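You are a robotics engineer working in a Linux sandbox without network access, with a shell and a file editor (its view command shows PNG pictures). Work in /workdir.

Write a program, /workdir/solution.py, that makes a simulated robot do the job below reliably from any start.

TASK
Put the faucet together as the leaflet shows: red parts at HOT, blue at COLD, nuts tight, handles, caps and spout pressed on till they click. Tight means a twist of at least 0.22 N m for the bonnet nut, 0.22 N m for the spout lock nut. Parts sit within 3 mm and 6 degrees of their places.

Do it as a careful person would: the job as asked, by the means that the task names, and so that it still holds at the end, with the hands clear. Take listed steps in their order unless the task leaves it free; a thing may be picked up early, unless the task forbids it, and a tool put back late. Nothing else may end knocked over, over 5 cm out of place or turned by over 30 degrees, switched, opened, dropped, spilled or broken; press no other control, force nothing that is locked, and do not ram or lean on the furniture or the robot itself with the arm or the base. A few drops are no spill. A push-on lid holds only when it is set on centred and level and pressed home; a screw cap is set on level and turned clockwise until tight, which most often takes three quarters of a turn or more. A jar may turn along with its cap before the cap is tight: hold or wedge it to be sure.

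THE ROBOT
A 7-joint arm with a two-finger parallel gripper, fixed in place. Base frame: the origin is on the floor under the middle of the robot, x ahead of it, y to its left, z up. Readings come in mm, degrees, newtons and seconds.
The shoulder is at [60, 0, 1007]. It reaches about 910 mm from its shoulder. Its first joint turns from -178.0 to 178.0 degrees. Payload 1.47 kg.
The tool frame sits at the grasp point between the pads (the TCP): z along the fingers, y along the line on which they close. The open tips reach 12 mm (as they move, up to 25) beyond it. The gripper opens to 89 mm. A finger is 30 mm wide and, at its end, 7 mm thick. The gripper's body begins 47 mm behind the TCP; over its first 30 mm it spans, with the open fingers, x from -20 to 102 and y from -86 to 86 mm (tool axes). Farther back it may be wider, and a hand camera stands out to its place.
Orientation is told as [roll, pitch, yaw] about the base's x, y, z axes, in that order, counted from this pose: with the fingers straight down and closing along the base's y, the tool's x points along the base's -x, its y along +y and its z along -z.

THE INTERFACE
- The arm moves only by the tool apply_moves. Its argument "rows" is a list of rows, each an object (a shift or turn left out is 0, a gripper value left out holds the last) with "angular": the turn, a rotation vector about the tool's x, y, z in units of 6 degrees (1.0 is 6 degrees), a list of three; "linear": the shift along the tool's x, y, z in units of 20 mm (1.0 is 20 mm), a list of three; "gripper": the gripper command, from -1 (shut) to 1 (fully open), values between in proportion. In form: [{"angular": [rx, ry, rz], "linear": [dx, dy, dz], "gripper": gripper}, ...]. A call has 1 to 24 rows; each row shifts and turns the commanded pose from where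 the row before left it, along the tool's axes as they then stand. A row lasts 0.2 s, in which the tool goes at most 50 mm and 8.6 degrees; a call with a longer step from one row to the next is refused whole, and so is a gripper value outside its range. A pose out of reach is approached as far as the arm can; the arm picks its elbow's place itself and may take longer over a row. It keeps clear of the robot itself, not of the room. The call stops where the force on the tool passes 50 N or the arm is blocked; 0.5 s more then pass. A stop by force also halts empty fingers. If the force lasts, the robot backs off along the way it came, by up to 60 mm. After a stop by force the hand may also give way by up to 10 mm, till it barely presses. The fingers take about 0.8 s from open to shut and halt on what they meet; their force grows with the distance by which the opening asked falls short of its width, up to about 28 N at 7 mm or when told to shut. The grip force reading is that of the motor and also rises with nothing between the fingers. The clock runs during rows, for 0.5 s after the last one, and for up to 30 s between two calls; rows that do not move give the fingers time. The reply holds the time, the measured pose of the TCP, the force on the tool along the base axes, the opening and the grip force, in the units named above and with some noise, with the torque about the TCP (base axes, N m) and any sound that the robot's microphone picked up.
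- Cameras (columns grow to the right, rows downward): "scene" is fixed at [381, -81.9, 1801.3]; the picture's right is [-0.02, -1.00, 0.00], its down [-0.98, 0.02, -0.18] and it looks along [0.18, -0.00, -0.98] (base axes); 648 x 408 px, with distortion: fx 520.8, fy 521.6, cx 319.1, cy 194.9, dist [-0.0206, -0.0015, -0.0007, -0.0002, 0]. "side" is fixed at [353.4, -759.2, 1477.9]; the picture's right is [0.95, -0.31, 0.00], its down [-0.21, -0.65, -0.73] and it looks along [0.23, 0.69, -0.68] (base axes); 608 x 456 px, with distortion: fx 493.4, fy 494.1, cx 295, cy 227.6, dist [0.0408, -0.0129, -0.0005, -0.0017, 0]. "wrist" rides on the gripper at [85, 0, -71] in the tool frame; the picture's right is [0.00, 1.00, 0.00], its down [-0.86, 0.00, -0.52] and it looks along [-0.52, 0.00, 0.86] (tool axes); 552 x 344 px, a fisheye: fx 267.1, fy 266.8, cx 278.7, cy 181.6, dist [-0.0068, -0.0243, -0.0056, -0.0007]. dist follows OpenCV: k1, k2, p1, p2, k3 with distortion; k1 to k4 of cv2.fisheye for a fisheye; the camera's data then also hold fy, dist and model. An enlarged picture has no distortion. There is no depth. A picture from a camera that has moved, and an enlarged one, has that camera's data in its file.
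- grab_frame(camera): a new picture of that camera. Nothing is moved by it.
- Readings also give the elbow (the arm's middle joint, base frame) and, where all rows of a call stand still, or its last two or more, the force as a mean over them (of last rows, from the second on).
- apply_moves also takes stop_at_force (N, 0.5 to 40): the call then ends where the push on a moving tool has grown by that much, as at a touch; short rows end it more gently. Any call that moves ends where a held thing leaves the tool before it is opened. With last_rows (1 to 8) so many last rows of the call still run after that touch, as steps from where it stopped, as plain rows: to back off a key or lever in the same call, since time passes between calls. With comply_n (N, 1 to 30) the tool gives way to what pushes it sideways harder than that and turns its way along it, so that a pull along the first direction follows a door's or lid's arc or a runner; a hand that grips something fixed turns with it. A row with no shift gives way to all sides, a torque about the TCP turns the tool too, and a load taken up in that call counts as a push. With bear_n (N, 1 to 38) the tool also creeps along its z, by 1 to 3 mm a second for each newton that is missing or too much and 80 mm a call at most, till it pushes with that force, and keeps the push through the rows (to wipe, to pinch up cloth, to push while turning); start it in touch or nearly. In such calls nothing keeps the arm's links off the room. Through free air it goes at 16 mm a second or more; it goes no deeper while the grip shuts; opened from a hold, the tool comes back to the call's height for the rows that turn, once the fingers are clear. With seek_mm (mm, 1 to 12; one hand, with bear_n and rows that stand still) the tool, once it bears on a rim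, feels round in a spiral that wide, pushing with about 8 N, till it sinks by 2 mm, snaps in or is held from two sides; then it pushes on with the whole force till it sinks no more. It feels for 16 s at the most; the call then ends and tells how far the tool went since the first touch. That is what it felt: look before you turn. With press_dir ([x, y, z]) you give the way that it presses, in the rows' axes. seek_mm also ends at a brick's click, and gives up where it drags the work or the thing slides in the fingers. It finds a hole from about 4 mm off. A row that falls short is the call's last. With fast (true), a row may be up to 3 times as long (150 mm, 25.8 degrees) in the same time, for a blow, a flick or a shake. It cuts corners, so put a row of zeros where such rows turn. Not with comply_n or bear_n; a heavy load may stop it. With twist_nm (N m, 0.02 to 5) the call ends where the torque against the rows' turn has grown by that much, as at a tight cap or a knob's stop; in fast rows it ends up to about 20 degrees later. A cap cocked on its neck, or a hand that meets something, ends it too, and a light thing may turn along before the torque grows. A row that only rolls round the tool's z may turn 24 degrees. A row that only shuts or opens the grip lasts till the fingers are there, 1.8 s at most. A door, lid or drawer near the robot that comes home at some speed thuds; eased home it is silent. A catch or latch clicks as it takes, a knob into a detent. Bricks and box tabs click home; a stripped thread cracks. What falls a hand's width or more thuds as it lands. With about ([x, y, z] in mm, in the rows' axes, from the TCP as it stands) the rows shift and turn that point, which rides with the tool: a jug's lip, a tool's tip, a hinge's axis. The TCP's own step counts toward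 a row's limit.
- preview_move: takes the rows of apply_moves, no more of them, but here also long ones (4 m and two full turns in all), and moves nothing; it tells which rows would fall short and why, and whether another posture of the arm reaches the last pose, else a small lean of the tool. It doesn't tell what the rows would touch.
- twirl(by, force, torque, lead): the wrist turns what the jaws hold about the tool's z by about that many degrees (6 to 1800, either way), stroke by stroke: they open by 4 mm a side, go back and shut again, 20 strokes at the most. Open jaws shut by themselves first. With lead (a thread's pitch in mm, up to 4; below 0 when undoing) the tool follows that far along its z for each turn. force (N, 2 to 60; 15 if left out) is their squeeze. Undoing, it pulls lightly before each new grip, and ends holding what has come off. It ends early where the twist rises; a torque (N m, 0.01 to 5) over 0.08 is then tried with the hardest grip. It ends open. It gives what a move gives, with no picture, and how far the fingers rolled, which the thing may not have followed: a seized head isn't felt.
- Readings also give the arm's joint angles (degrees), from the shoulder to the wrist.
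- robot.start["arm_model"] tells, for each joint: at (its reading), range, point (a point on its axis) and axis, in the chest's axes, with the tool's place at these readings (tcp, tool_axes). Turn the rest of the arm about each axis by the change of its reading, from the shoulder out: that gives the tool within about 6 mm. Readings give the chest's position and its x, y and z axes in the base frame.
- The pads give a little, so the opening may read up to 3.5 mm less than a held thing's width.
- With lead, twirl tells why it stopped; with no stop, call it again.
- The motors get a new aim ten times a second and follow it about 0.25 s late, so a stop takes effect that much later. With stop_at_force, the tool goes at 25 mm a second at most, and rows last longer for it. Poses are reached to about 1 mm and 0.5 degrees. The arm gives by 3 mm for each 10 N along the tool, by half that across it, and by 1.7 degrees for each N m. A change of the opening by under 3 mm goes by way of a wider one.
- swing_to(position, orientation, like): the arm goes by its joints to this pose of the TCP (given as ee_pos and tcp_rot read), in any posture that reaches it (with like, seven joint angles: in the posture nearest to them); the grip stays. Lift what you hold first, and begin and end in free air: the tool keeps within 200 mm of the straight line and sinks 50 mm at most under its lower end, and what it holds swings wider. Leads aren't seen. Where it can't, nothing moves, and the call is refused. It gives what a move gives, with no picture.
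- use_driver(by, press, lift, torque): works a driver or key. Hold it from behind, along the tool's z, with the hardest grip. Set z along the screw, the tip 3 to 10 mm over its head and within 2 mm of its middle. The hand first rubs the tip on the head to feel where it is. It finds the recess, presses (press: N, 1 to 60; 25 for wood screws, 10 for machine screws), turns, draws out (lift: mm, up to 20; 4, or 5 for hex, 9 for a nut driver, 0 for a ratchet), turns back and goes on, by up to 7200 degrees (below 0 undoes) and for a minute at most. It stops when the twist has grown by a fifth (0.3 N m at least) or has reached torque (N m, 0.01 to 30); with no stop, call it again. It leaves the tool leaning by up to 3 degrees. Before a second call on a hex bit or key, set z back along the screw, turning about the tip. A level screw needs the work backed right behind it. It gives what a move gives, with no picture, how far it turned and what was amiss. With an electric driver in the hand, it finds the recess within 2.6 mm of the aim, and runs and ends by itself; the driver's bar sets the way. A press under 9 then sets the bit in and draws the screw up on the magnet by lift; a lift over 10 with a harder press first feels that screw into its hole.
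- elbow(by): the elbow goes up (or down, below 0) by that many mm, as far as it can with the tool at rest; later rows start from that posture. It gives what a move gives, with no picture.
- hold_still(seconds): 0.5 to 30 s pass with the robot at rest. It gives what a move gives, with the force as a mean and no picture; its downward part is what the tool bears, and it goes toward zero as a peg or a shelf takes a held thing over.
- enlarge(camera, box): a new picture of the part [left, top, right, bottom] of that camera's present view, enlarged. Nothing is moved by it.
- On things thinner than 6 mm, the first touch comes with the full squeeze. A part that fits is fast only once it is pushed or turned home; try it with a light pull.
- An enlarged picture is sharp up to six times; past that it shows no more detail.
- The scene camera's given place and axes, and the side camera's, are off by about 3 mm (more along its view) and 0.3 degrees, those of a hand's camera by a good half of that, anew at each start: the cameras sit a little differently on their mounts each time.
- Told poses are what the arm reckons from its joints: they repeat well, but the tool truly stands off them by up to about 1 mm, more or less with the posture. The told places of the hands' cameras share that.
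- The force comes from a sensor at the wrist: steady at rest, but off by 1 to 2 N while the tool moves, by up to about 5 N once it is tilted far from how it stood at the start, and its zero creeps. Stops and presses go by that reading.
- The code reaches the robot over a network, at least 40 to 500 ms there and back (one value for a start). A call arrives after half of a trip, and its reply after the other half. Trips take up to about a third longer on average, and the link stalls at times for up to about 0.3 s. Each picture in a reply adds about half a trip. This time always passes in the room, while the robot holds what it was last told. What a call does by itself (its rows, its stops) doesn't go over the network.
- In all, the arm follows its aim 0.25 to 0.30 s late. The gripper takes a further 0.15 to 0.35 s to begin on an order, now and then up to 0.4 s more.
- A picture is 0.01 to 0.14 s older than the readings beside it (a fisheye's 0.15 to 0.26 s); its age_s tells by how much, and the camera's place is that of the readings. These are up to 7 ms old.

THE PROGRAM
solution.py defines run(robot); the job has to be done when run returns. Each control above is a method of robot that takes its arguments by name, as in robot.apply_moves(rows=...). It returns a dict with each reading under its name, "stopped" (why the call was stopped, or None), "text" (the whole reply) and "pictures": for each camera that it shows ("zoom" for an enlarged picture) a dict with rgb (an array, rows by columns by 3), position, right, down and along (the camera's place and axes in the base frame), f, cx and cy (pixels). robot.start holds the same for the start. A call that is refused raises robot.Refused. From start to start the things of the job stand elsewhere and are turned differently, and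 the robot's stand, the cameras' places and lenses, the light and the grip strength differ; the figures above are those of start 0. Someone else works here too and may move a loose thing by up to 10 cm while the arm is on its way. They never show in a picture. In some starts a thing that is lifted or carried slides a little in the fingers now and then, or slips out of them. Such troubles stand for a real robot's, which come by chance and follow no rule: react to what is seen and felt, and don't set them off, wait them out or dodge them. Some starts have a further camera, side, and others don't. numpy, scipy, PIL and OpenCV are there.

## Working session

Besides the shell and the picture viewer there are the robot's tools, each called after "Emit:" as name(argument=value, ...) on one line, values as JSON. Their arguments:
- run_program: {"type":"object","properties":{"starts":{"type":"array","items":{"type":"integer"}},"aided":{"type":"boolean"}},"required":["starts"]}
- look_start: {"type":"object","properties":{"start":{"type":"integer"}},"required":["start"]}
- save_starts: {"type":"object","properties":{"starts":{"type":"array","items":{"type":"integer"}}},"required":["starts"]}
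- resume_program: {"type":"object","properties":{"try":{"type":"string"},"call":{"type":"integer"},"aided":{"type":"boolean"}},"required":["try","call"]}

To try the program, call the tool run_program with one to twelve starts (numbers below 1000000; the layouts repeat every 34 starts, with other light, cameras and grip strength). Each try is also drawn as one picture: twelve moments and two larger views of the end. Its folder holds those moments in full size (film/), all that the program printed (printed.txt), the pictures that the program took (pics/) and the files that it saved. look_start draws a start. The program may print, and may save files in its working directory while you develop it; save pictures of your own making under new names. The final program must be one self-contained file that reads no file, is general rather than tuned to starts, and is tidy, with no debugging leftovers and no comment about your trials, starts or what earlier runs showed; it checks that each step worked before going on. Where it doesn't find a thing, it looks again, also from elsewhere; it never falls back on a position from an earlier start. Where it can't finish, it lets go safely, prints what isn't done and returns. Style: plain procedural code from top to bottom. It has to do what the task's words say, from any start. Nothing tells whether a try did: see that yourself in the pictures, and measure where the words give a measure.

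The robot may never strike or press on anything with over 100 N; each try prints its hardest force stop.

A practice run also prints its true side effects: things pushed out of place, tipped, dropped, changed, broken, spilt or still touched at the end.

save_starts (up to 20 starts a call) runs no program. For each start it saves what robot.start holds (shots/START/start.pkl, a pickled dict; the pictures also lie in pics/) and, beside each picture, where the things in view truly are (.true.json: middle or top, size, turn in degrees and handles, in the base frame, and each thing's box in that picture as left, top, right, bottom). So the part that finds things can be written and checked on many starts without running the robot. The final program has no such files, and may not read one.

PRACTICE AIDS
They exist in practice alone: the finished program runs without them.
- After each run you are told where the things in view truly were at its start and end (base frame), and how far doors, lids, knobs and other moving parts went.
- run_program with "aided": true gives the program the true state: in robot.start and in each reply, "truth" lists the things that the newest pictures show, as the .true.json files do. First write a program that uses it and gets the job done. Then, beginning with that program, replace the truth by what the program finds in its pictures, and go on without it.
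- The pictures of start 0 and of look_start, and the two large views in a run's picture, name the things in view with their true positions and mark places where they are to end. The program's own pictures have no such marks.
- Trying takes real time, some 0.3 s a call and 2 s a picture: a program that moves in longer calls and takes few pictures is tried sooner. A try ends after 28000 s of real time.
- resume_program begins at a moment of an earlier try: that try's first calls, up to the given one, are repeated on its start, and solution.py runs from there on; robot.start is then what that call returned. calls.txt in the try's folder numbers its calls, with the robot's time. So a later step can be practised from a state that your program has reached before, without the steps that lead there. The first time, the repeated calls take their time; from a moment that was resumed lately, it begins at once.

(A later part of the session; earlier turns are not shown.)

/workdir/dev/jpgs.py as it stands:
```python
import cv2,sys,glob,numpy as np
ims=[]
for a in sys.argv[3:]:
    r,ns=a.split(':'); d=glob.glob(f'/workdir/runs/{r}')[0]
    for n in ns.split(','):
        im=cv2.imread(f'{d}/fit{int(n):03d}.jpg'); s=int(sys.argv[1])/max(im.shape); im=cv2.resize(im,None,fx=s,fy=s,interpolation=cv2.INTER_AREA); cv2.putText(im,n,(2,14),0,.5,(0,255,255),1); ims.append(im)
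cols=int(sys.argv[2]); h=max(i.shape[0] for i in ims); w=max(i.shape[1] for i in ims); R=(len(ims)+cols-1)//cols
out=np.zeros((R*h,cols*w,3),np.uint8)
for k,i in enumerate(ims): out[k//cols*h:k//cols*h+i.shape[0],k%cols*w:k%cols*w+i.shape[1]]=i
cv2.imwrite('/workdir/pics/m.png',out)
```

```bash
cd /workdir; cat src/e_grasp.py src/f_handle.py
```

```text
# ---------------------------------------------------------------- choosing a grasp

def facing(part):
    """The way that a fallen part's top points; that of its own x if it stands, or stands on its head."""
    return bearing(part.axes[:, 2 if part.fallen and part.axes[2, 2] > -0.95 else 0])


def grasp_pose(part, way):
    """The pose in which the fingers hold a part in this way; or None.

    The way tells the hand's heading from the part's own, its lean and how far off the pads'
    middle the part is. For an upright part it tells how high over its foot the finger tips
    end, and for a fallen one the hold and how deep between the fingers that lies.
    """
    spec, heading = KINDS[part.kind], facing(part) + way.turn
    axes, aside = hand_axes(heading, way.lean), np.median(S.off_centre)
    if part.fallen:
        touch = part.foot + way.height * part.axes[:, 2] + way.offset * np.cross(axes[:, 1], part.axes[:, 2])
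        return make_pose(touch - axes @ [way.side, aside, tip_reach(way.width) - way.depth], heading, way.lean)
    if part.kind == "spout":
        touch = part.foot + part.axes @ spout_curve([20 + way.lean])[0]
        return make_pose(touch - axes @ [0, aside, tip_reach(way.width) - 16], heading, way.lean)
    edge = way.side - spec.rise * np.tan(np.radians(way.lean))
    height = way.low + (16 + edge * np.sign(way.lean)) * abs(np.sin(np.radians(way.lean)))
    if height > spec.high or abs(edge) > 11:
        return None
    return make_pose(part.foot + height * UP - axes @ [edge, aside, tip_reach(way.width)], heading, way.lean)


def ways_to_hold(part, for_seat, fine):
    """The ways to hold an upright part; each has its cost."""
    spec = KINDS[part.kind]
    turns, sides = np.arange(0, 360, 7.5 if fine else 15), (0, -5, 5, -9, 9) if fine else (0, -8, 8)
    leans = range(-30, 56, 6) if fine else (0, 12, -12, 22, -22, 32, 42, 52)
    if part.kind == "handle":
        turns, sides, leans = range(45, 405, 90 if for_seat else 45), (0,), range(-24, 25 if for_seat else 49, 6)
    if part.kind == "spout":
        turns, sides, leans = (0,), (0,), range(24, 56, 6)
    low = 1.5 if part.kind in ("handle", "cap") and not for_seat else spec.low
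    for turn, lean, side in product(turns, leans, sides):
        width = 56 if part.kind == "handle" and turn % 90 == 0 else spec.width
        yield SimpleNamespace(turn=turn, lean=lean, side=side, width=width, span=width, low=low,
                              next_lean=None, cost=abs(lean) / 4 + abs(side) / 2)


def hand_depth(lean, width):
    """How far under the TCP the hand needs room."""
    balls = hand_balls(width)
    return (1.3 * balls[:, 3] - balls[:, :3] @ hand_axes(0, lean)[2]).max() + 1


def fits_hand(held, width):
    """Whether the fingers close on a held part with nothing else of it touching the hand."""
    balls, model = hand_balls(width + 4), make_part(held.kind, [-300, 0, TABLE])
    points = (balls[:, :3] - held.foot) @ held.axes + model.foot
    return (distances(points, np.float32(solids_of(model))) - balls[:, 3]).min() > 0.3


def next_leans(part, held, way):
    """The leans, each with its cost, in which a fallen part held in this way can be set down no more tilted than it is."""
    tilt = wrap(upright_lean(held) - way.lean)
    yield way.lean, abs(tilt) + 15 + abs(way.lean) / 3
    rests = [rest for rest, _ in KINDS[part.kind].rests if rest < abs(tilt) - 20 and part.kind in LOOKS]
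    for rest, short, whole in product(rests, (0, 9, 18, 30), (tilt, tilt - 360 * np.sign(tilt))):
        lean = way.lean + whole - np.sign(whole) * (rest + short)
        if -40 <= lean <= 62 and short <= 18 + rest / 4:
            drop = max(underside(moved(held, 0, hand_axes(0, lean))) + hand_depth(lean, way.width), 0)
            if drop < 9:
                yield lean, rest + 0.7 * short + 2.5 * drop + max(abs(lean), abs(way.lean)) / 8


def ways_to_right(part, for_seat):
    """The ways to hold a fallen part: to stand it on its seat, or else to set it down less tilted or turned to the side."""
    spec, on_head, ways = KINDS[part.kind], part.axes[2, 2] < -0.95, []
    turns = (0, 180) if not on_head else (45,) if spec.period else (0,)
    spins = (0,) if not on_head else range(0, 360, spec.period or 20)
    for (width, height, offset), turn, lean in product(spec.holds, turns, range(-39, 63, 5)):
        depth_needed = hand_depth(lean, width)
        for side, depth in product((0, -6, 6, -11, 11), (4, 7, 11, 16, 21)):
            way = SimpleNamespace(turn=turn, lean=lean, side=side, depth=depth, width=width, height=height, offset=offset,
                                  span=2 * spec.radius)
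            pose = grasp_pose(part, way)
            held = in_hand(part, pose)
            if pose[2] - depth_needed < part.ground or not fits_hand(held, width):
                continue
            if not for_seat:
                next_lean, cost = min(next_leans(part, held, way), key=lambda option: option[1])
            elif -40 <= upright_lean(held) <= 62:
                next_lean, cost = None, abs(lean) / 8 + abs(upright_lean(held)) / 6
            else:
                continue
            cost += abs(side) / 3 + 40 / depth
            ways += [SimpleNamespace(**{**vars(way), "turn": turn + spin}, next_lean=next_lean, cost=cost) for spin in spins]
    return ways


def in_hand(part, pose):
    """The part in the tool's frame, for the hand at a pose."""
    axes = hand_axes(*pose[3:])
    return moved(part, -axes.T @ pose[:3], axes.T)


def upright_lean(held):
    """The lean in which the hand has a held part upright."""
    return np.degrees(np.arctan2(held.axes[0, 2], -held.axes[2, 2]))


def holding_pose(held, foot, heading):
    """The pose that stands a held part upright with its foot at a place."""
    return make_pose(foot - hand_axes(heading, upright_lean(held)) @ held.foot, heading, upright_lean(held))


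def is_roomy(pose):
    """Whether a pose low over the table keeps the wrist well away from the robot."""
    return np.hypot(*(pose[:3] - 247 * hand_axes(*pose[3:])[:, 2] - S.shoulder)[:2]) > 290


def lane_is_free(pose, lane, balls, things, gap):
    """Whether the hand keeps a gap on its way from a pose along a lane, whose end must be well clear."""
    return reachable(pose) and reachable(shifted(pose, lane)) and all(
        room(shifted(pose, share * lane), balls, things) > gap + 8 * (share == 1) for share in (0, 1, 0.15, 0.3, 0.5, 0.75))


def grasps(part, for_seat):
    """The ways to take a part that have room, the better ones first; each has its lane and its opening."""
    things = solids([part], over=part.ground + 1)
    rise = 60 if part.fallen else {"spout": 48, "rod": 68}.get(part.kind, max(68 - KINDS[part.kind].low, 40))
    ways = ways_to_right(part, for_seat) if part.fallen else None
    for slack, gap, trim in ((14, 5, 0), (8, 1.5, 0), (6, 0.8, 4))[int(part.fallen):]:
        options = [(way, grasp_pose(part, way)) for way in (ways if part.fallen else ways_to_hold(part, for_seat, trim > 0))]
        options = [(way, pose) for way, pose in options if pose is not None and reachable(pose) and (is_roomy(pose) or not part.fallen)]
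        options.sort(key=lambda option: option[0].cost + abs(option[1][3] - outward(option[1])) / 100 + abs(option[1][3] - S.pose[3]) / 300)
        hands = {span: hand_balls(span + slack, trim) for span in {way.span for way, _ in options}}
        for way, pose in options:
            balls, along = hands[way.span], hand_axes(*pose[3:])[:, 2]
            if room(pose, balls, things) < gap:
                continue
            lanes = [(rise * UP, balls)]
            if way.lean and part.kind in LOOKS:
                lanes.append((along * rise / along[2], np.vstack([balls, balls_of(in_hand(part, pose))])))
            for lane, bulk in lanes:
                if lane_is_free(pose, lane, bulk, things, gap):
                    yield SimpleNamespace(**vars(way), pose=pose, lane=lane, opening=way.span + slack)
                    break


def seat_heading(held, width, foot, rise, liked):
    """The heading, near the liked one from outward, in which the hand can lower a held part onto a place; or None."""
    period, things = KINDS[held.kind].period, solids(over=foot[2] + 1)
    headings = outward(foot) + liked + np.arange(0, 360, 15)
    if period:
        headings = np.arange(0, 360, period) - bearing(hand_axes(0, upright_lean(held)) @ held.axes[:, 0])
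    poses = sorted((holding_pose(held, foot, heading) for heading in headings),
                   key=lambda pose: abs(pose[3] - outward(pose) - liked))
    for gap, trim in ((2.5, 0), (0.5, 4)):
        balls = hand_balls(width + 8 - trim, trim)
        for pose in poses:
            if lane_is_free(pose, rise * UP, balls, things, gap):
                return pose[3]
    return None


def seat_of(step):
    """Where the foot of a step's part comes to rest, and how far over that it is clear of its mate."""
    return np.r_[step.place, step.seat], step.top + 14 - step.seat


def choose_grasp(part, step=None):
    """A grasp that the hand can get to, and that will also do for a step's seat if one is given; or None."""
    if step and part.fallen and part.kind in LOOKS:
        return None
    will_seat, blocked = {}, 0
    for grasp in grasps(part, for_seat=step is not None):
        if step:
            key = grasp.lean, grasp.side, part.fallen and grasp.turn
            if key not in will_seat:
                will_seat[key] = seat_heading(in_hand(part, grasp.pose), grasp.width, *seat_of(step), 0) is not None
            if not will_seat[key]:
                continue
        if plan_route(S.pose, shifted(grasp.pose, grasp.lane), grasp.opening):
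            return grasp
        blocked += 1
        if blocked > 8:
            break
    return None
# ---------------------------------------------------------------- taking and setting down

def held_part():
    """The held part where it is now."""
    return moved(S.held, S.tcp, S.axes)


def picture_of(*parts, margin=12):
    return zoom(np.vstack([around(ball[:3], margin + ball[3]) for part in parts for ball in balls_of(part)]))


def search_near(part, view, outline, span):
    """The part shifted on its level to where its outline matches a picture best."""
    shifts = level_grid(*[np.arange(-span, span + 0.1, 1.0)] * 2, 0).reshape(-1, 3)
    scores = match(view, edge_field(view, part.foot, 0.8), outline, shifts) - np.linalg.norm(shifts, axis=1) / 200
    shift = shifts[scores.argmax()]
    return moved(part, shift, np.eye(3)), placed(outline, shift, np.eye(3))


def look_closely(part):
    """Measures anew where a loose part is."""
    screens, top = solids([part], over=part.ground + 5), top_of(part)
    if in_sight(S.tcp + S.axes @ S.lens.eye, circle(top, 6, count=8)[:, :3], screens).mean() < 0.7:
        look_at(top, 200, screens=screens)
    view = picture_of(part, margin=16)
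    on_peg = part.kind == "spout" and at_home(part)
    outline = np.vstack(stand_outlines(part, view.eye)) if on_peg else outline_of(part, view.eye)
    outline = outline[in_sight(view.eye, outline[:, :3], screens) & past_fingers(view.eye, outline[:, :3])]
    part.sure = False
    if len(outline) < 15:
        raise Trouble(f"the {part.kind} is hidden")
    seen, outline = search_near(part, view, outline, 5)
    seen, share = refine(seen, [(view, outline)], reaches=(1.5, 0.8), pivot=middle_of(seen))
    if share < (0.4 if part.fallen else 0.55):
        raise Trouble(f"the {part.kind} is not where it was")
    part.foot, part.axes, part.sure = seen.foot, seen.axes, True


def check_hold():
    if abs(S.opening - S.width) > 4:
        raise Trouble(f"the {S.held.kind} is not in the fingers")


def take(part, grasp):
    """Closes the fingers on a loose part."""
    travel(shifted(grasp.pose, grasp.lane), grasp.opening)
    look_closely(part)
    pose = grasp_pose(part, grasp)
    hover = shifted(pose, grasp.lane)
    if np.linalg.norm(hover[:3] - S.tcp) > 12:
        travel(hover, grasp.opening)
    S.way_out, part.sure = [hover], False
    if not (follow([hover, shifted(pose, 4 * unit(grasp.lane))], 5, 0, stop_at_force=5)
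            and follow([pose], 3, 0, stop_at_force=5)) and np.linalg.norm(pose[:3] - S.tcp) > 2:
        raise Trouble(f"something is in the way of the {part.kind}")
    if np.linalg.norm(pose[:3] - S.tcp) > 0.6:
        nudge(0.8 * (pose[:3] - S.tcp))
    pose, S.no_load = S.pose, S.force
    set_grip(0)
    S.held, S.width, S.next_lean = in_hand(part, pose), grasp.width, grasp.next_lean
    S.held.foot[1] = np.median(S.off_centre)
    S.loose = [other for other in S.loose if other is not part]
    check_hold()


def ease(height, force):
    """Moves the held part's foot up or down to a height in short steps that give way to a sideways push."""
    for _ in range(22):
        push, left = S.force - S.no_load, height - held_part().foot[2]
        binds = np.hypot(*push[:2]) > 2
        if abs(left) < 1.5 or (abs(push[2]) > force and not binds) or S.clicked:
            break
        nudge(np.r_[np.clip(0.22 * push[:2], -1.5, 1.5), 0 if binds and abs(push[2]) > 5 else np.clip(left, -3, 3)])
        check_hold()


def lift(lane):
    """Lifts the part just taken as far along its lane as its neighbours ask for."""
    balls, things = np.vstack([hand_balls(S.width), balls_of(S.held)]), solids()
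    poses = [shifted(S.pose, share * lane) for share in np.linspace(0.2, 1, 9)]
    S.clicked = False
    if S.held.kind == "spout" and not S.held.fallen:
        ease(held_part().foot[2] + 20, 14)
    pose = next((pose for pose in poses if pose[2] > clear_height(pose, balls, things, 8)), poses[-1])
    if not follow([pose], 5, 0, stop_at_force=12):
        check_hold()
        raise Trouble(f"the {S.held.kind} could not be lifted")
    S.way_out = []


def let_go(rise):
    """Opens the fingers and takes them up and away; gives the part that they held."""
    part = held_part()
    away = -S.axes[:, 2] if part.fallen and part.kind not in LOOKS else UP
    set_grip(max(S.width, S.opening, 2 * KINDS[part.kind].radius * part.fallen) + 8)
    part.ground = underside(part)
    S.loose.append(part)
    S.held, S.way_out = None, []
    follow([shifted(S.pose, rise * away)], 12)
    return part


def measure_hold(view):
    """Measures how the held part sits in the fingers, in which it may have slid or tilted."""
    part, pads = held_part(), S.tcp + (tip_reach(S.width) - (KINDS[S.held.kind].rise or 16)) * S.axes[:, 2]
    by_bend, field = part.kind == "spout" and not part.fallen, edge_field(view, pads, 0.6)

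    def showing(guess):
        outline = socket_outline(guess, view.eye) if by_bend else outline_of(guess, view.eye)
        return outline[past_fingers(view.eye, outline[:, :3])]

    def scores(guess, shifts):
        outline = showing(guess)
        return match(view, field, outline, shifts) * min(len(outline) / 30, 1) if len(outline) else np.zeros(len(shifts))

    def fitted(guess):
        seen, share = refine(guess, [(view, showing(guess))], (1.5, 1.5, 0.6, 0.5, 2, 0), (2.2, 1), S.axes, pads)
        return seen, share, (share + scores(seen, np.zeros((1, 3)))[0]) / 2 - abs(seen.foot[2] - part.foot[2]) / 200

    seen, share, score = fitted(part)
    if share < 0.8 or part.kind not in LOOKS:
        shifts = np.array([S.axes @ [x, 0, 0] - slide * UP for x in (-2, 0, 2) for slide in range(-10, 11 if by_bend else 21, 2)])
        notch, guesses = min(110 / np.linalg.norm(part.foot - pads), 4), []
        for tilt, roll in product(np.arange(-32, 32.1, notch), range(-4, 5) if part.kind == "rod" else [0]):
            guess = nudged(part, 0, S.axes @ [roll, tilt, 0], pads)
            found = scores(guess, shifts) - (np.linalg.norm(shifts, axis=1) + abs(tilt) + abs(roll)) / 200
            guesses.append((found.max(), moved(guess, shifts[found.argmax()], np.eye(3))))
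        guesses.sort(key=lambda guess: -guess[0])
        other = max((fitted(guess) for _, guess in guesses[:4]), key=lambda found: found[2])
        if other[2] > score + 0.06:
            seen, share, score = other
    S.dbg = seen, share, score, showing(seen)
    if share > 0.45:
        S.held = moved(seen, -S.axes.T @ S.tcp, S.axes.T)
        S.off_centre.append(S.held.foot[1])
    if part.kind in LOOKS and (share <= 0.45 or seen.axes[2, 2] < 0.978):
        raise Trouble(f"the {part.kind} has shifted in the fingers")


def measure_mate(step, view):
    """Where the thing is that the held part goes on."""
    if step.mate:
        mate = make_part(step.mate, [*step.place, DECK])
        outline = outline_of(mate, view.eye)
        screens = np.float32(solids_of(held_part()))
        outline = outline[in_sight(view.eye, outline[:, :3], screens) & past_fingers(view.eye, outline[:, :3])]
        if len(outline) > 15:
            seen, share = refine(mate, [(view, outline)], (2, 2, 0, 0, 0, 0), (2.5, 1.5, 0.8))
            if share > 0.5 and np.linalg.norm(seen.foot - mate.foot) < 7 * share - 2:
                return seen.foot[:2]
    return np.array(step.place)


def settle(pose):
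    """Comes down the last bit to a pose in small steps, which take out the miss that is left."""
    follow([np.r_[pose[:2], S.pose[2], pose[3:]], shifted(pose, 3 * UP)], 5, 0, stop_at_force=5)
    for height in (1.5, 0.7, 0):
        miss = pose[:2] - S.tcp[:2]
        if np.hypot(*miss) < 0.3:
            break
        follow([np.r_[S.tcp[:2] + 0.8 * miss, pose[2] + height, pose[3:]]], rest=0)


def lower(height, force, pace, beyond):
    """Lowers the held part's foot to beyond a height, or until it meets that force; gives how high over it it ends."""
    follow([shifted(S.pose, (height - beyond - held_part().foot[2]) * UP)], pace, 0, stop_at_force=force)
    check_hold()
    return held_part().foot[2] - height


def feel_for_seat():
    note(S.robot.apply_moves(rows=[{}] * 4, bear_n=9, seek_mm=4, press_dir=(-S.axes[2]).tolist()))
    follow([shifted(S.pose, 3 * UP)])


def press_home(step):
    """Lowers the held part onto its seat, and presses it till it clicks if it should; True if it is home."""
    S.clicked, beyond = False, 14 if step.clicks else 7
    gap = lower(step.seat, 4, 3, beyond)
    if gap > max(8, step.entry - step.seat - 8):
        return False
    for effort in (lambda: lower(step.seat, 11, 1, beyond), lambda: ease(step.seat - beyond + 1, 12), feel_for_seat,
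                   lambda: lower(step.seat, 16, 1, beyond)):
        if gap > 1 - beyond and not (S.clicked if step.clicks else gap < 2):
            effort()
            gap = lower(step.seat, 3, 1, beyond)
    return S.clicked if step.clicks else -5 < gap < 2.5


def lookout(step, over):
    """A pose beside the one over a step's seat, from which the camera sees both the held part and its mate."""
    balls = np.vstack([hand_balls(S.width), balls_of(S.held)])
    aside = {"rod": [0, 16, 0], "spout": [0, 0, 0]}.get(step.kind, [-KINDS[step.kind].radius - 6, 0, 0])
    pose = shifted(over, about("z", over[3]) @ aside)
    return pose if reachable(pose) and room(pose, balls, solids()) > 6 else over


def put_on(step):
    """Carries the held part to its seat and puts it on; where it does not go in, tries a little to each side."""
    seat, rise = seat_of(step)
    heading = seat_heading(S.held, S.width, seat, rise, S.pose[3] - outward(S.pose))
    if heading is None:
        raise Trouble(f"no room to put the {step.kind} on")
    for aside in np.array([(0, 0), (0, 0), (-1, 0), (1, 0), (0, 1), (0, -1), (-2, 0), (2, 0)]):
        travel(lookout(step, holding_pose(S.held, seat + rise * UP, heading)))
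        check_hold()
        S.way_out = []
        part, spec = held_part(), KINDS[step.kind]
        ends = part.foot + np.outer([0, spec.drums[-1][2]], part.axes[:, 2])
        view = zoom(np.vstack([around(end, spec.radius + (12 if step.kind in LOOKS else 36)) for end in ends]
                              + [around(np.r_[step.place, step.top], 18)]))
        measure_hold(view)
        aside = aside * [2.5, 1.3] - [1, 0] if step.kind == "spout" else aside * 1.3
        place = measure_mate(step, view) + about("z", heading)[:2, :2] @ aside
        S.way_out = [holding_pose(S.held, np.r_[place, step.seat + rise], heading)]
        follow([np.r_[S.pose[:2], S.way_out[0][2:]], *S.way_out], 12, 0)
        settle(holding_pose(S.held, np.r_[place, step.entry + 1.5], heading))
        if press_home(step):
            return
        follow(S.way_out, 5, stop_at_force=12)
    raise Trouble(f"the {step.kind} did not go on")


def tighten(step, nut):
    """Screws a nut that rests on its thread down until it is tight."""
    nut = make_part(step.kind, [*nut.foot[:2], step.tight + 3])
    way = SimpleNamespace(turn=outward(nut.foot), lean=0, side=0, width=KINDS[step.kind].width, low=KINDS[step.kind].low)
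    while not reachable(grasp_pose(nut, way), 5):
        way.lean += 0.5
    pose = grasp_pose(nut, way)
    travel(shifted(pose, about("z", pose[3]) @ [-8, 0, 36]), way.width + 14)
    follow([shifted(pose, 20 * UP), pose], 5, 0, stop_at_force=8)
    stopped = None
    for _ in range(6):
        if stopped is None and np.linalg.norm(pose[:3] - S.tcp) < 7:
            nudge((pose[2] - S.tcp[2]) * UP)
            stopped = note(S.robot.twirl(by=900, force=30, torque=0.33, lead=1.5))["stopped"]
    tight = "rose to the torque" in str(stopped) and S.opening > way.width + 10
    set_grip(way.width + 18)
    nudge(about("z", pose[3]) @ [-8, 0, 36], stop_at_force=12)
    if not tight:
        raise Trouble(f"the {step.kind} did not get tight")


def seen_on_mate(step, heights):
    """The step's part, if it is seen from where the hand is to sit on its mate at one of these heights."""
    options = [make_part(step.kind, np.r_[step.place, height], colour=step.colour) for height in heights]
    view, screens = picture_of(options[0], options[-1]), solids(S.loose, over=min(heights) + 33)
    field = edge_field(view, options[0].foot, 0.8)
    part = max(options, key=lambda option: fit_score(option, view, field))
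    outline = outline_of(part, view.eye)
    outline = outline[past_fingers(view.eye, outline[:, :3]) & in_sight(view.eye, outline[:, :3], screens)]
    if len(outline) < 15:
        return None
    spread = (0.6, 0.6, 3, 0, 0, 5 if KINDS[step.kind].period else 0)
    if step.kind == "rod":
        (part, outline), spread = search_near(part, view, outline, 4), (3, 3, 3, 2, 2, 0)
    part, share = refine(part, [(view, outline)], spread, pivot=top_of(part))
    shaded = 0.6
    if step.kind in LOOKS:
        shade, radius, height = LOOKS[step.kind][0]
        probes = circle(part.foot + height * UP, radius, count=16)[:, :3]
        shaded = sample(shade_masks(view)[shade.replace("own", str(step.colour))], project(view, probes)).mean()
    return part if share + 0.4 * shaded > 0.8 else None


def look_on_mate(step):
    """The step's part if it sits on its mate at any height, looked for from several sides."""
    S.loose.append(make_part(step.kind, np.r_[step.place, step.end + 8]))
    try:
        for turn in (60, -60, 0):
            look_at(np.r_[step.place, step.end + KINDS[step.kind].drums[-1][2] * 0.8], 220, turn, 30)
            part = seen_on_mate(step, np.arange(step.end, step.entry + (-8 if step.kind == "rod" else 3), 2.0))
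            if part:
                return part
    finally:
        S.loose.pop()
    return None


def is_on_mate(step, part):
    return part.kind == step.kind and part.foot[2] > step.end - 6 and np.hypot(*(part.foot[:2] - step.place)) < 6


def is_home(step, part):
    return part is not None and abs(part.foot[2] - step.end) < 3


def free_spots(part):
    """Places on the table with much room about them, the handier ones first."""
    spots = level_grid(np.arange(-205, -95, 10.0), np.arange(-270, 271, 10.0), TABLE).reshape(-1, 3)
    free = sideways(*spots[:, :2].T, solids()).min(axis=1) - (KINDS[part.kind].size if part.fallen else KINDS[part.kind].radius)
    order = np.argsort(np.linalg.norm(spots - part.foot, axis=1) / 40 - np.minimum(free, 35) + abs(spots[:, 0] + 150) / 12)
    return spots[order[free[order] > -15]]


def set_down():
    """Sets the held part down on a free spot of the table: upright, or if it has fallen over in the lean chosen for it."""
    lean = np.clip(upright_lean(S.held), -40, 62) if S.next_lean is None else S.next_lean
    balls, things = np.vstack([hand_balls(max(S.width, 2 * KINDS[S.held.kind].radius) + 8), balls_of(S.held)]), solids()
    liked = (S.pose[3] - outward(S.pose)) * (-1 if S.held.fallen and abs(lean - S.pose[4]) < 3 else 1)
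    sides = (90, -90, 70, -70, 110, -110) if S.held.fallen else range(-120, 121, 30)
    for place, side in product(free_spots(held_part())[:90], sorted(sides, key=lambda side: abs(side - liked))):
        part = moved(S.held, 0, hand_axes(outward(place) + side, lean))
        pose = make_pose(place - [*middle_of(part)[:2], min(underside(part), -hand_depth(lean, S.width) * S.held.fallen)], outward(place) + side, lean)
        if lane_is_free(pose, 60 * UP, balls, things, 6) and can_travel(shifted(pose, 22 * UP), S.opening, pose):
            travel(shifted(pose, 22 * UP))
            check_hold()
            follow([shifted(pose, -(0.5 if S.held.fallen else 4) * UP)], 3, 0, stop_at_force=3)
            part = let_go(66)
            part.ground, part.sure = TABLE, False
            return part
    raise Trouble("no free spot on the table")


def look_anew(part):
    """Finds out how a part has come to rest that was just set down."""
    seen = identify(part, [(part.kind, part.colour)])
    if seen is None:
        raise Trouble(f"the {part.kind} is not where it was set down")
    S.loose = [other for other in S.loose if other is not part] + [seen]
    return seen


def fetch(step, chosen):
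    """Takes a part for a step, or the chosen one; by way of a free spot if it has fallen over or cannot be held well."""
    for _ in range(6):
        right_posture()
        options = [part for part in S.loose if (part.kind, part.colour) == (step.kind, step.colour)]
        options = [chosen] if chosen else sorted(options, key=lambda part: np.linalg.norm(part.foot[:2] - step.place))
        if not options:
            raise Trouble(f"the {step.kind} was not found")
        for aim, part in product((step, None), options):
            grasp = choose_grasp(part, aim)
            if grasp:
                break
        else:
            break
        take(part, grasp)
        lift(grasp.lane)
        if aim:
            return
        chosen = look_anew(set_down())
    raise Trouble(f"there is no room to take the {step.kind}")


def install(step):
    """Does a step of the leaflet, going on from wherever its part is."""
    part = next((part for part in S.loose if is_on_mate(step, part)), None)
    if not S.held and not (part and (step.tight or (is_home(step, part) and (S.secured or not step.clicks)))):
        fetch(step, part)
    if S.held:
        put_on(step)
        S.secured = True
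        part = let_go(45)
    if step.tight:
        tighten(step, part)
    if not (is_home(step, step.kind != "spout" and seen_on_mate(step, [step.end]) or look_on_mate(step))):
        raise Trouble(f"the {step.kind} is not seen in its place")
    S.loose = [other for other in S.loose if other is not part]
    S.fitted.append(make_part(step.kind, np.r_[step.place, step.end], colour=step.colour))


def back_off():
    """Gets the hand into free air after a step went wrong, and empty unless it holds the rod or the spout."""
    note(S.robot.hold_still(seconds=1.0))
    if S.held and abs(S.opening - S.width) < 4:
        if S.way_out:
            follow(S.way_out, 5, stop_at_force=12)
        S.way_out = []
        if S.held.kind not in LOOKS and S.next_lean is None:
            return
        set_down()
    else:
        set_grip(max(S.opening, 20) + 6)
        follow(S.way_out or [np.r_[S.pose[:2], max(S.pose[2], TABLE + 100), S.pose[3:]]], 8, stop_at_force=15)
    S.held, S.way_out = None, []
    right_posture()


def take_stock(step):
    """Finds the step's part on its mate if it has stayed there, or else all the loose parts anew."""
    if S.held:
        return
    S.loose = [part for part in S.loose if not is_on_mate(step, part)]
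    part = look_on_mate(step) if (step.kind, step.colour) in missing() else None
    if part:
        S.loose.append(part)
    else:
        survey()
```

```bash
cd /workdir; cat src/g_run.py; cat dev/build.py; cat dev/drops.py; cat /tmp/ed.py
```

```text
# ---------------------------------------------------------------- the job

def persist(title, action, recover, tries):
    """Does an action, recovering and trying again where it goes wrong; True if it worked."""
    for tried in range(tries):
        try:
            if tried:
                recover()
            action()
            return True
        except (Trouble, S.robot.Refused) as trouble:
            print(f"{title}: {trouble}")
    return False


def leave():
    """Lets go of what the hand holds, on something that bears it, and takes the hand clear."""
    if S.held or S.way_out:
        back_off()
    if S.held and S.held.kind in S.homes:
        x, y, z = S.homes[S.held.kind]
        if persist("putting it back", lambda: put_on(step(S.held.kind, (x, y), None, 771 if z > 746 else 791, z)), back_off, 1):
            let_go(45)
    if S.held:
        set_down()
    right_posture()
    travel(home(), WIDE_OPEN)


def run(robot):
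    begin(robot)
    if persist("finding the deck", measure_deck, lambda: None, 3) and persist("finding the parts", survey, back_off, 2):
        for step in STEPS:
            S.secured = False
            if not persist(step.title, lambda: install(step), lambda: (back_off(), take_stock(step)), 6):
                break
        persist("taking the hand clear", leave, back_off, 3)
    left = [step.title for step in STEPS[len(S.fitted):]]
    print("Not done: " + "; ".join(left) if left else "The faucet is put together.")
import glob,sys
s=''.join(open(f).read().rstrip('\n')+'\n\n\n' for f in sorted(glob.glob('/workdir/src/*.py'))).rstrip('\n')+'\n'
for h in sys.argv[1:]: s+='\n\n'+open(f'/workdir/dev/{h}.py').read()
open('/workdir/solution.py','w').write(s); compile(s,'s','exec'); print(len(s.split('\n')),'lines')
_D = SimpleNamespace(rng=None, due=False, truth=[], done=set())
class _Proxy:
    def __init__(self, robot): self.r = robot
    def __getattr__(self, n): return getattr(self.r, n)
    def enlarge(self, **k):
        r = self.r.enlarge(**k); _D.truth = r.get('truth') or []; return r
def _near(place):
    ts = [(np.linalg.norm((S.frame.T @ (np.array(t['centre']) - S.origin) - place)[:2]), k) for k, t in enumerate(_D.truth)]
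    if not ts: return None
    t = _D.truth[min(ts)[1]]
    return f"{t['name']} {S.frame.T @ (np.array(t['centre']) - S.origin)} tilt {t['tilt']}"
_wrap('identify', after=lambda r, m, find, w: _log('   TRUE', _near(middle_of(r or find))))
_begin = begin
def begin(robot):
    _begin(_Proxy(robot)); _D.rng = np.random.default_rng(int(abs(robot.start['pictures']['scene']['position'][0]) * 100))
_put_on, _travel = put_on, travel
def put_on(step):
    _D.due = step.title not in _D.done and _D.rng.random() < _RATE.get(step.kind, 0.3); _D.done.add(step.title)
    try: _put_on(step)
    finally: _D.due = False
def travel(goal, opening=None):
    if not (_D.due and S.held): return _travel(goal, opening)
    _D.due = False
    start, route = S.pose, plan_route(S.pose, goal, S.opening)
    ok = [k + 1 for k, p in enumerate(route) for f in [p[:3] + hand_axes(*p[3:]) @ S.held.foot] if -195 < f[0] and abs(f[1]) < 265 and (f[2] < 800 or S.held.kind not in LOOKS or _D.rng.random() < 0.1)]
    if not ok: return _travel(goal, opening)
    k = ok[int(len(ok) * _D.rng.random() * 0.8)]
    follow(route[:k], 22, 0)
    balls = np.vstack([hand_balls(S.width + 12), balls_of(S.held)])
    if _D.rng.random() < 0.9 and S.held.kind in LOOKS:
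        p = S.pose + [0, 0, 0, 0, _D.rng.uniform(35, 55)]; p[2] = max(p[2], clear_height(p, balls, solids(), 8))
        p[4] = min(p[4], 60); p[2] = max(p[2], clear_height(p, balls, solids(), 8))
        if reachable(p): follow([np.r_[p[:3], S.pose[3:]], p])
    _log('DROP', S.held.kind, held_part().foot, 'lean', S.pose[4].round())
    set_grip(S.opening + 8); send([{}] * 2); set_grip(0)
    S.way_out = []
    raise Trouble("the arm was stopped on its way")
_RATE = {'ring': 0.0, 'rod': 0.6, 'spout': 0.6, 'cartridge': 0.4, 'cap': 0.4, 'bonnet nut': 0.1, 'lock nut': 0.2, 'collar': 0.1}
def sub(path, old, new):
    path='/workdir/src/'+path
    s=open(path).read(); assert s.count(old)==1, (path, s.count(old), old[:70]); open(path,'w').write(s.replace(old,new))
def between(path, a, b, new):
    path='/workdir/src/'+path
    s=open(path).read(); i=s.index(a); j=s.index(b,i) if b else len(s); open(path,'w').write(s[:i]+new+s[j:])
```

```bash
cd /workdir; cat dev/t_right.py dev/mock.py; cat dev/lib.py; cat dev/hooks.py; ls; ls runs 2>/dev/null | tail -20
```

```text
exec(open('/workdir/dev/mock.py').read())
rng=np.random.default_rng(int(sys.argv[1]))
tilt=lambda p: np.degrees(np.arccos(np.clip(p.axes[2,2],-1,1)))
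for name in sys.argv[2:] or KINDS:
  for rest in KINDS[name].rests[1:]:
    m=setup(int(rng.integers(20))); k=[s.kind for s in STEPS].index(name); st=STEPS[k]
    S.fitted=[make_part(s.kind,[*s.place,s.end]) for s in STEPS[:k]]
    for s in STEPS[:k+1]:
        p=next((p for p in S.loose if p.kind==s.kind),None); S.loose=[q for q in S.loose if q is not p]
    while True:
        p=resting(name,st.colour,np.array([rng.uniform(-220,-60),rng.uniform(-250,250),740]),*rest,rng.uniform(0,360)); b=balls_of(p)
        if (distances(b[:,:3],solids())-b[:,3]).min()>1: break
    S.loose.append(p); out=f'{name} {rest[0]} at {middle_of(p)[:2]} rel {wrap(facing(p)-outward(p.foot)):.0f}:'
    for _ in range(5):
        t=time.time(); aim=st; g=choose_grasp(p,st)
        if not g: aim=None; g=choose_grasp(p)
        if not g: out+=' STUCK'; break
        out+=f' [L{g.lean} h{g.pose[3]-outward(g.pose):.0f} s{g.side} d{getattr(g,"depth",0)} w{g.width} {time.time()-t:.0f}s'
        travel(shifted(g.pose,g.lane),g.opening); follow([g.pose],opening=g.width); S.held,S.width,S.next_lean=in_hand(p,g.pose),g.width,g.next_lean
        S.loose=[q for q in S.loose if q is not p]; lift(g.lane)
        if aim: out+=f' SEAT lean {upright_lean(S.held):.0f} h {seat_heading(S.held,g.width,*seat_of(st),0)-outward(np.zeros(3)):.0f}]'; break
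        t=time.time()
        try: q=set_down()
        except Trouble as e: out+=f' {e}]'; break
        out+=f' -> L{S.pose[4]:.0f} tilt {tilt(q):.0f} drop {underside(q)-740:.1f} {time.time()-t:.0f}s]'
        r=min(KINDS[name].rests,key=lambda r:abs(r[0]-tilt(q)-(-15 if name=='handle' else 0))+1e-3*abs(r[1]-rest[1]))
        p=resting(name,st.colour,np.r_[middle_of(q)[:2],740],*r,facing(q)); S.loose[-1]=p
    print(out,flush=True)
import sys,pickle,time,glob; sys.path.insert(0,'/workdir/dev')
import geo
for f in sorted(glob.glob('/workdir/src/*.py')): exec(open(f).read())
np.set_printoptions(suppress=True,linewidth=200,precision=1)
NAMES={'base ring':'ring','red cartridge':'cartridge','blue cartridge':'cartridge','tall trim bell':'bell','low spout collar':'collar','bonnet nut':'bonnet nut','cross handle':'handle','red index cap':'cap','blue index cap':'cap','spout lock nut':'lock nut','lift rod':'rod'}
class Mock:
    def __init__(s,i):
        s.start=pickle.load(open(f'/workdir/shots/{i}/start.pkl','rb')); s.p=np.array(s.start['ee_pos']); s.R=about('xyz',s.start['tcp_rot'])@FINGERS_DOWN; s.o=88.8; s.rows=0
    def rep(s): return {'opening':s.o,'chest position':[0,0,1007],'ee_pos':s.p.copy(),'tcp_rot':Rotation.from_matrix(s.R@FINGERS_DOWN).as_euler('xyz',degrees=True),'text':'','stopped':None,'ft_force':np.zeros(3),'joint angles':[0,0,0,100,0,70,0]}
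    def preview_move(s,rows): return {'text':''}
    def hold_still(s,**k): return s.rep()
    def grab_frame(s,camera): return s.start
    def swing_to(s,position,orientation,like): s.p=np.array(position); s.R=about('xyz',orientation)@FINGERS_DOWN; return s.rep()
    def apply_moves(s,rows,**k):
        for r in rows:
            s.rows+=1; l=np.array(r.get('linear',[0,0,0]))*20; a=np.array(r.get('angular',[0,0,0]))*6
            assert np.linalg.norm(l)<=50 and np.linalg.norm(a)<=8.6
            s.p=s.p+s.R@l; s.R=s.R@Rotation.from_rotvec(a,degrees=True).as_matrix()
            if 'gripper' in r: s.o=(r['gripper']+1)*44.4
        return s.rep()
def setup(i):
    m=Mock(i); begin(m); o,yaw,R=geo.deckframe(i); move_frame(o,np.degrees(yaw))
    swing(make_pose(np.array([-150, 0, 1080.0]), outward(np.zeros(3)), 10))
    L=[]
    for t in geo.alltruth(i):
        if t['name'] in NAMES:
            c=S.frame.T@(np.array(t['centre'])-S.origin)
            L.append(make_part(NAMES[t['name']],[c[0],c[1],744 if t['name']=='lift rod' else 740],t['yaw']-bearing(S.frame[:,0]),t['name'].split()[0] if t['name'].split()[0] in('red','blue') else None))
    L.append(make_part('spout',[55,-250,748])); S.loose=L; x,y=60,250
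    S.stands=[block(x - 130, x + 19, y - 22.5, y + 22.5, 763), block(x - 17, x + 18, y - 17, y + 17, 791),column((55,-250),24,748),column((55,-250),9,771)]
    return m
import sys,glob,pickle
sys.path.insert(0,'/workdir/dev')
exec(''.join(open(f).read()+'\n' for f in sorted(glob.glob('/workdir/src/*.py'))))
np.set_printoptions(suppress=True, linewidth=200, precision=2)
def unpack(v): return SimpleNamespace(**{**vars(v),'rgb':cv2.imdecode(v.rgb,1).astype(np.float32)})
def load_fits(run):
    d=pickle.load(open(sorted(glob.glob(f'/workdir/runs/{run}'))[0]+'/fits.pkl','rb'))
    for f in d['fits']: f['view']=unpack(f['view'])
    return {f['n']:f for f in d['fits']}
def draw(view,outlines,crop=None,scale=1,label=''):
    im=np.clip(view.rgb,0,255).astype(np.uint8); o=np.zeros(2)
    if crop is not None:
        crop=[int(max(c,0)) for c in crop]; im=im[crop[1]:crop[3],crop[0]:crop[2]]; o=np.array(crop[:2])
    im=cv2.resize(im,None,fx=scale,fy=scale,interpolation=cv2.INTER_CUBIC if scale>1 else cv2.INTER_AREA)
    for ol,c in zip(outlines,[(0,255,0),(255,0,255),(0,255,255),(255,255,0)]*20):
        for u in (project(view,ol[:,:3])-o+.5)*scale-.5:
            if np.abs(u).max()<4000: cv2.circle(im,(int(round(u[0]*8)),int(round(u[1]*8))),9,c,-1,cv2.LINE_AA,3)
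    cv2.putText(im,label,(2,12),0,0.42,(0,255,0),1,cv2.LINE_AA)
    return im
def sheet(ims,cols,path='/workdir/pics/m.png'):
    h=max(i.shape[0] for i in ims); w=max(i.shape[1] for i in ims); R=(len(ims)+cols-1)//cols
    out=np.zeros((R*h,cols*w,3),np.uint8)
    for k,i in enumerate(ims): out[k//cols*h:k//cols*h+i.shape[0],k%cols*w:k%cols*w+i.shape[1]]=i
    cv2.imwrite(path,out[...,::-1])
import json,re,os
def run_views(run,first=3,count=5):
    d=sorted(glob.glob(f'/workdir/runs/{run}'))[0]; f=pickle.load(open(d+'/fits.pkl','rb'))
    S.origin,S.frame,S.mount,S.balance,S.axes=f['origin'],f['frame'],np.zeros(6),np.ones(3),np.eye(3)
    S.loose,S.fitted,S.stands,S.rack_holes=[],[],[],np.zeros((0,3))
    def load(p):
        j=json.load(open(p[:-4]+'.json')); j['rgb']=cv2.imread(p)[...,::-1]; j['position']=np.array(j['position']); return view_of(j,True)
    ps=sorted(glob.glob(d+'/pics/*zoom.png')); v=load(ps[0])
    white=np.median(sample(v.rgb,project(v,deck_top())),axis=0); S.balance=white.mean()/white
    return [load(p) for p in ps[first:first+count]]
import time as _time, pickle as _pickle, traceback as _tb
np.set_printoptions(suppress=True, linewidth=220, precision=1)
_L = SimpleNamespace(f=None, t0=_time.time(), n=0, fits=[], depth=0, calls=0)
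def _log(*a):
    if _L.f is None: _L.f = open('log.txt', 'w')
    print(f"{S.reply['clock']:6.0f}" if hasattr(S,'reply') else '', ' '*_L.depth, *a, file=_L.f, flush=True)
def _wrap(name, before=None, after=None):
    if name not in globals(): return
    f = globals()[name]
    def g(*a, **k):
        memo = before(*a, **k) if before else None
        try: r = f(*a, **k)
        except Exception as e:
            if not getattr(e, 'logged', 0): _log('!!', name, type(e).__name__, e, '| pose', S.pose, 'open', S.opening); e.logged = 1
            raise
        if after: after(r, memo, *a, **k)
        return r
    globals()[name] = g
def _extra(r):
    keys = ['clock','ee_pos','tcp_rot','ft_force','mean force','ft_torque','opening','finger_force','joint angles','chest','elbow','joints allow','stops so far']
    return [l[:150] for l in r['text'].split('\n') if not any(l.startswith(k) for k in keys)]
def _note(r, m, reply):
    _L.calls += 1
    if reply is getattr(_L, 'last', None): return
    _L.last = reply
    e = [x for x in _extra(reply) if 'changed by as much as was asked' not in x]
    if e: _log('   ~', e, 'F', S.frame.T @ reply['ft_force'], 'open', S.opening, 'pose', S.pose)
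_wrap('note', after=_note)
def _refine(r, m, part, pairs, *a, **k):
    import inspect
    who = inspect.stack()[2].function
    if who in ('spot', 'spot_fallen', 'identify', 'still_there'): return
    seen, share = r
    ax = k.get('axes', a[2] if len(a) > 2 else np.eye(3))
    rot = Rotation.from_matrix(seen.axes @ part.axes.T).as_rotvec(degrees=True) @ ax
    view, outline = pairs[0]
    _L.n += 1
    _log('   fit', _L.n, who, part.kind, 'at', seen.foot, 'd', (seen.foot - part.foot) @ ax, 'rot', rot, 'share %.2f' % share, 'n', len(outline))
    _save(view, placed(placed(outline, -part.foot @ part.axes, part.axes.T), seen.foot, seen.axes))
    _L.fits.append(dict(n=_L.n, who=who, part=part, seen=seen, share=share, view=_pack(view), tcp=S.tcp, axes=S.axes, opening=S.opening))
def _pack(v): return SimpleNamespace(**{**vars(v), 'rgb': cv2.imencode('.png', np.clip(v.rgb + .5, 0, 255).astype(np.uint8))[1]})
def _save(view, own):
    im = np.clip(view.rgb, 0, 255).astype(np.uint8).copy()
    for u in project(view, own[:, :3]):
        if np.abs(u).max() < 4000: cv2.circle(im, (int(round(u[0]*8)), int(round(u[1]*8))), 10, (0, 255, 0), -1, cv2.LINE_AA, 3)
    cv2.imwrite(f'fit{_L.n:03d}.jpg', im[..., ::-1])
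def _tilt(p): return round(float(np.degrees(np.arccos(np.clip(p.axes[2, 2], -1, 1)))))
def _desc(p): return p and f"{p.colour or ''} {p.kind} mid {middle_of(p)} tilt {_tilt(p)} facing {facing(p):.0f} under {underside(p):.1f} score {p.score:.2f}"
_L.zooms = []
_wrap('zoom', after=lambda r, m, *a: _L.zooms.append(r) or _L.zooms.__delitem__(slice(0, -3)))
def _ident(r, t, find, wanted):
    _L.n += 1
    _log(' identify', _L.n, _desc(find), '->', _desc(r), '%.0fs' % (_time.time() - t))
    _save(_L.zooms[1], full_outline(r or find, _L.zooms[1].eye))
    _L.fits.append(dict(n=_L.n, who='identify', part=find, seen=r, wanted=wanted, view=_pack(_L.zooms[1]), views=[_pack(v) for v in _L.zooms], screens=solids([find], over=find.ground + 5)))
_wrap('identify', before=lambda *a: _time.time(), after=_ident)
_wrap('take_in', before=lambda finds, t, p: t or _log(' finds', [(f.kind, middle_of(f).round().astype(int).tolist(), _tilt(f), round(float(f.score), 2)) for f in sorted(finds, key=lambda f: -f.score) if (f.kind, f.colour) in missing()][:9], 'missing', missing(), 'real', round(_time.time() - _L.t0)))
_wrap('set_down', after=lambda r, m: _log(' set down', _desc(r), 'pose', S.pose, 'j', S.reply['joint angles']))
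_wrap('refine', after=_refine)
_wrap('install', before=lambda step, *a: _log('== STEP', step.title, 'real', round(_time.time() - _L.t0), 'calls', _L.calls))
_wrap('survey', after=lambda r, m, *a, **k: _log('survey', [(p.kind, p.foot.round().astype(int).tolist(), round(float(getattr(p, 'score', 0)), 2)) for p in S.loose], 'missing', missing()))
_wrap('take', before=lambda p, g: _log(' pick', p.kind, p.foot, 'pose', g.pose, 'side', g.side, 'slack', round(g.opening - g.width), *([_desc(p), 'depth', g.depth, 'hold', (g.width, g.height, g.offset), 'next', g.next_lean] if p.fallen else [])),
      after=lambda r, m, p, g: _log(' picked open', S.opening, 'grip', S.reply['finger_force'], 'held', S.held.foot, 'j', S.reply['joint angles']))
_wrap('ease', after=lambda r, m, h, f: _log('  ease left %.1f' % (h - held_part().foot[2]), 'push', S.force - S.no_load))
_wrap('settle', after=lambda r, m, pose: _log('  settle miss', S.pose - pose, 'pose', pose))
_wrap('lower', after=lambda r, m, h, f, *a: _log('  lower', f, 'gap %.1f' % r, 'F', S.frame.T @ S.reply['ft_force'], 'xy', held_part().foot[:2], 'click' if S.clicked else ''))
_wrap('measure_deck', after=lambda r, m: _log('deck', S.origin, round(bearing(S.frame[:, 0]), 1), 'shoulder', S.shoulder, 'mount', S.mount.round(2).tolist()))
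_wrap('swing', before=lambda p: _log('swing from', S.reply['joint angles']), after=lambda r, m, p: _log('swung', r, S.reply['joint angles']))
_run = run
def run(robot):
    try: _run(robot)
    except Exception as e:
        _log('CRASH', _tb.format_exc()[-900:]); print('CRASH', repr(e))
    _log('END real', round(_time.time() - _L.t0), 'calls', _L.calls, 'fitted', len(S.fitted))
    _pickle.dump(dict(fits=_L.fits, origin=S.origin, frame=S.frame), open('fits.pkl', 'wb'))
dev
pics
runs
shots
solution.py
src
start0
031_start47
032_start12
033_start35
033_start37
033_start40
033_start46
034_start1
034_start2
034_start3
034_start4
034_start6
034_start7
035_start10
035_start11
035_start13
035_start14
035_start15
035_start16
035_start8
035_start9
```

```bash
cd /workdir; cat dev/show.py; cat dev/t_fallen.py; grep -n "DROP\|finds\|identify\|TRUE\|!!" runs/035_start11/log.txt | tail -32 | cut -c1-420
```

```text
import sys,glob,re
d=sorted(glob.glob(f'/workdir/runs/{sys.argv[1]}'))[0]; a=float(sys.argv[2]) if len(sys.argv)>2 else 0; b=float(sys.argv[3]) if len(sys.argv)>3 else 1e9
pat=sys.argv[4] if len(sys.argv)>4 else '.'
for l in open(d+'/log.txt'):
    try: t=float(l.split()[0])
    except Exception: pass
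    if a<=t<=b and re.search(pat,l): print(re.sub(r' +',' ',l.rstrip()).replace('[ ','[')[:230].replace('; the commanded pose is now the measured one',''))
exec(open('/workdir/dev/lib.py').read())
import time
MID=[(60, 250), (-150, 215), (-150, 0), (-150, -215), (50, -250)]
def case(run,which,nfit,name,colour=None):
    V=run_views(run,3,400); S.backdrop=V[:5]
    ks=[k for k in range(5,len(V)-4) if all(np.linalg.norm(V[k+j].eye-V[j].eye)<12 for j in range(5))]
    k=ks[which]
    S.stands=[block(60 - 130, 60 + 19, 250 - 22.5, 250 + 22.5, 763), block(60 - 17, 60 + 18, 250 - 17, 250 + 17, 791), column((55,-250), 24, 748), column((55,-250), 9, 771)]
    S.fitted=[make_part(s.kind, np.r_[s.place, s.end], colour=s.colour) for s in STEPS[:nfit]]
    S.loose=[]; t=time.time()
    finds=[f for j in range(5) for f in spot_fallen(V[k+j],free_places(np.r_[MID[j],760],190),name,colour)]
    print(run,which,name,[(middle_of(f)[:2].round().astype(int).tolist(),int(f.ground),round(float(f.score),2)) for f in sorted(finds,key=lambda f:-f.score)[:7]],'%.1fs'%(time.time()-t))
case('034_start3',1,8,'bell'); print(' true -228 22')
case('034_start1',1,10,'collar'); print(' true -110 -53; lock nut -184 68')
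case('034_start1',2,12,'handle'); print(' none; cap -158 -148')
case('034_start2',0,5,'bonnet nut'); print(' true -116 80')
case('034_start7',0,0,'ring'); print(' none')
case('034_start6',4,10,'collar'); print(' true -111 -8')
case('034_start2',3,13,'cap','red'); print(' true -63 64')
169:  1302     TRUE base ring [   0.4 -101.9  802. ] tilt 0
170:  1325   identify 69  bell mid [-276.  -112.6  764.2] tilt 97 facing 0 under 740.0 score 0.91 -> None 11s
171:  1325     TRUE tall trim bell [-118.3 -137.8  768. ] tilt 30
172:  1346   identify 70  bell mid [ 71.  120.4 764.2] tilt 97 facing 0 under 740.0 score 0.91 -> None 11s
173:  1346     TRUE base ring [ -0.6 101.7 802. ] tilt 0
174:  1369   identify 71  bell mid [-126.8 -132.8  764.2] tilt 97 facing 0 under 740.0 score 0.91 -> None 12s
175:  1369     TRUE tall trim bell [-118.3 -137.8  768. ] tilt 30
176:  1390   identify 72  bell mid [-277.2   94.8  764.2] tilt 97 facing 0 under 740.0 score 0.89 -> None 11s
177:  1390     TRUE red index cap [-76.4 144.5 747. ] tilt 0
180:  1390  !! install Trouble the bell was not found | pose [-278.6  105.7  900.8   92.9  -12. ] open 88.8
185:  1417  !! survey Trouble the arm was stopped on its way | pose [ -93.9  222.8 1017.1   12.9   18.1] open 88.8
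191:  1464   finds [('bell', [-117, -131, 758], 0, 0.75), ('bell', [-116, -126, 758], 0, 0.48)] missing [('bell', None)] real 782
192:  1464   finds [('bell', [-117, -138, 764], 97, 0.94), ('bell', [-122, -132, 764], 97, 0.92), ('bell', [-98, -154, 764], 97, 0.51)] missing [('bell', None)] real 782
193:  1489   finds [('bell', [-120, -132, 758], 0, 0.8), ('bell', [-115, -130, 758], 0, 0.63), ('bell', [-119, -128, 758], 0, 0.45)] missing [('bell', None)] real 798
194:  1489   finds [('bell', [-274, 45, 764], 97, 0.96), ('bell', [-118, -136, 764], 97, 0.94), ('bell', [-274, -29, 764], 97, 0.94), ('bell', [-125, -139, 764], 97, 0.93), ('bell', [59, 342, 764], 97, 0.92), ('bell', [71, -127, 764], 97, 0.92), ('bell', [-276, -113, 764], 97, 0.92), ('bell', [71, 120, 764], 97, 0.91), ('bell', [-127, -133, 764], 97, 0.91)] missing [('bell', None)] real 799
195:  1508   identify 79  bell mid [-274.1   44.7  764.2] tilt 97 facing 0 under 740.0 score 0.96 -> None 11s
196:  1508     TRUE low spout collar [-106.   -38.7  751. ] tilt 0
197:  1530   identify 80  bell mid [-273.8  -28.9  764.2] tilt 97 facing 0 under 740.0 score 0.94 -> None 11s
198:  1530     TRUE low spout collar [-106.   -38.7  751. ] tilt 0
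199:  1550   identify 81  bell mid [ 59.  341.7 764.2] tilt 97 facing 0 under 740.0 score 0.92 -> None 11s
200:  1550     TRUE lift rod [ 58.2 250.5 805. ] tilt 0
201:  1573   identify 82  bell mid [  71.  -127.4  764.2] tilt 97 facing 0 under 740.0 score 0.92 -> None 12s
202:  1573     TRUE base ring [   0.4 -101.9  802. ] tilt 0
203:  1595   identify 83  bell mid [-275.6 -113.   764.2] tilt 97 facing 0 under 740.0 score 0.92 -> None 12s
204:  1595     TRUE tall trim bell [-118.3 -137.8  768. ] tilt 30
205:  1616   identify 84  bell mid [ 71.  119.6 764.2] tilt 97 facing 0 under 740.0 score 0.91 -> None 11s
206:  1616     TRUE base ring [ -0.6 101.7 802. ] tilt 0
207:  1638   identify 85  bell mid [-126.7 -133.   764.2] tilt 97 facing 0 under 740.0 score 0.91 -> None 11s
208:  1638     TRUE tall trim bell [-118.3 -137.8  768. ] tilt 30
209:  1653   identify 86  bell mid [  65.4 -341.4  764.2] tilt 97 facing 0 under 740.0 score 0.89 -> None 9s
210:  1653     TRUE cross handle [-116.7 -180.2  753. ] tilt 0
213:  1653  !! install Trouble the bell was not found | pose [  19.4 -341.1  893.4    1.7   12.1] open 88.8
```

```bash
cd /workdir; python3 dev/show.py 035_start11 0 1e9 'DROP|!!' | head -12; python3 dev/jpgs.py 330 4 035_start11:69,71,72,70
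```

```text
 721 !! take Trouble the bell is not where it was | pose [-213.2 268.8 831.9 14.9 -0.1] open 58.0
 824 DROP bell [-132.1 -144.2 787. ] lean 41.0
 829 !! install Trouble the arm was stopped on its way | pose [-152.2 -130.5 814.4 -37.1 41.2] open 0.0
 1094 !! install Trouble the bell was not found | pose [-279.3 106.6 901.4 93.4 -12. ] open 88.8
 1122 !! survey Trouble the arm was stopped on its way | pose [-93.7 222.7 1017.3 12.7 18.2] open 88.8
 1390 !! install Trouble the bell was not found | pose [-278.6 105.7 900.8 92.9 -12. ] open 88.8
 1417 !! survey Trouble the arm was stopped on its way | pose [-93.9 222.8 1017.1 12.9 18.1] open 88.8
 1653 !! install Trouble the bell was not found | pose [19.4 -341.1 893.4 1.7 12.1] open 88.8
```

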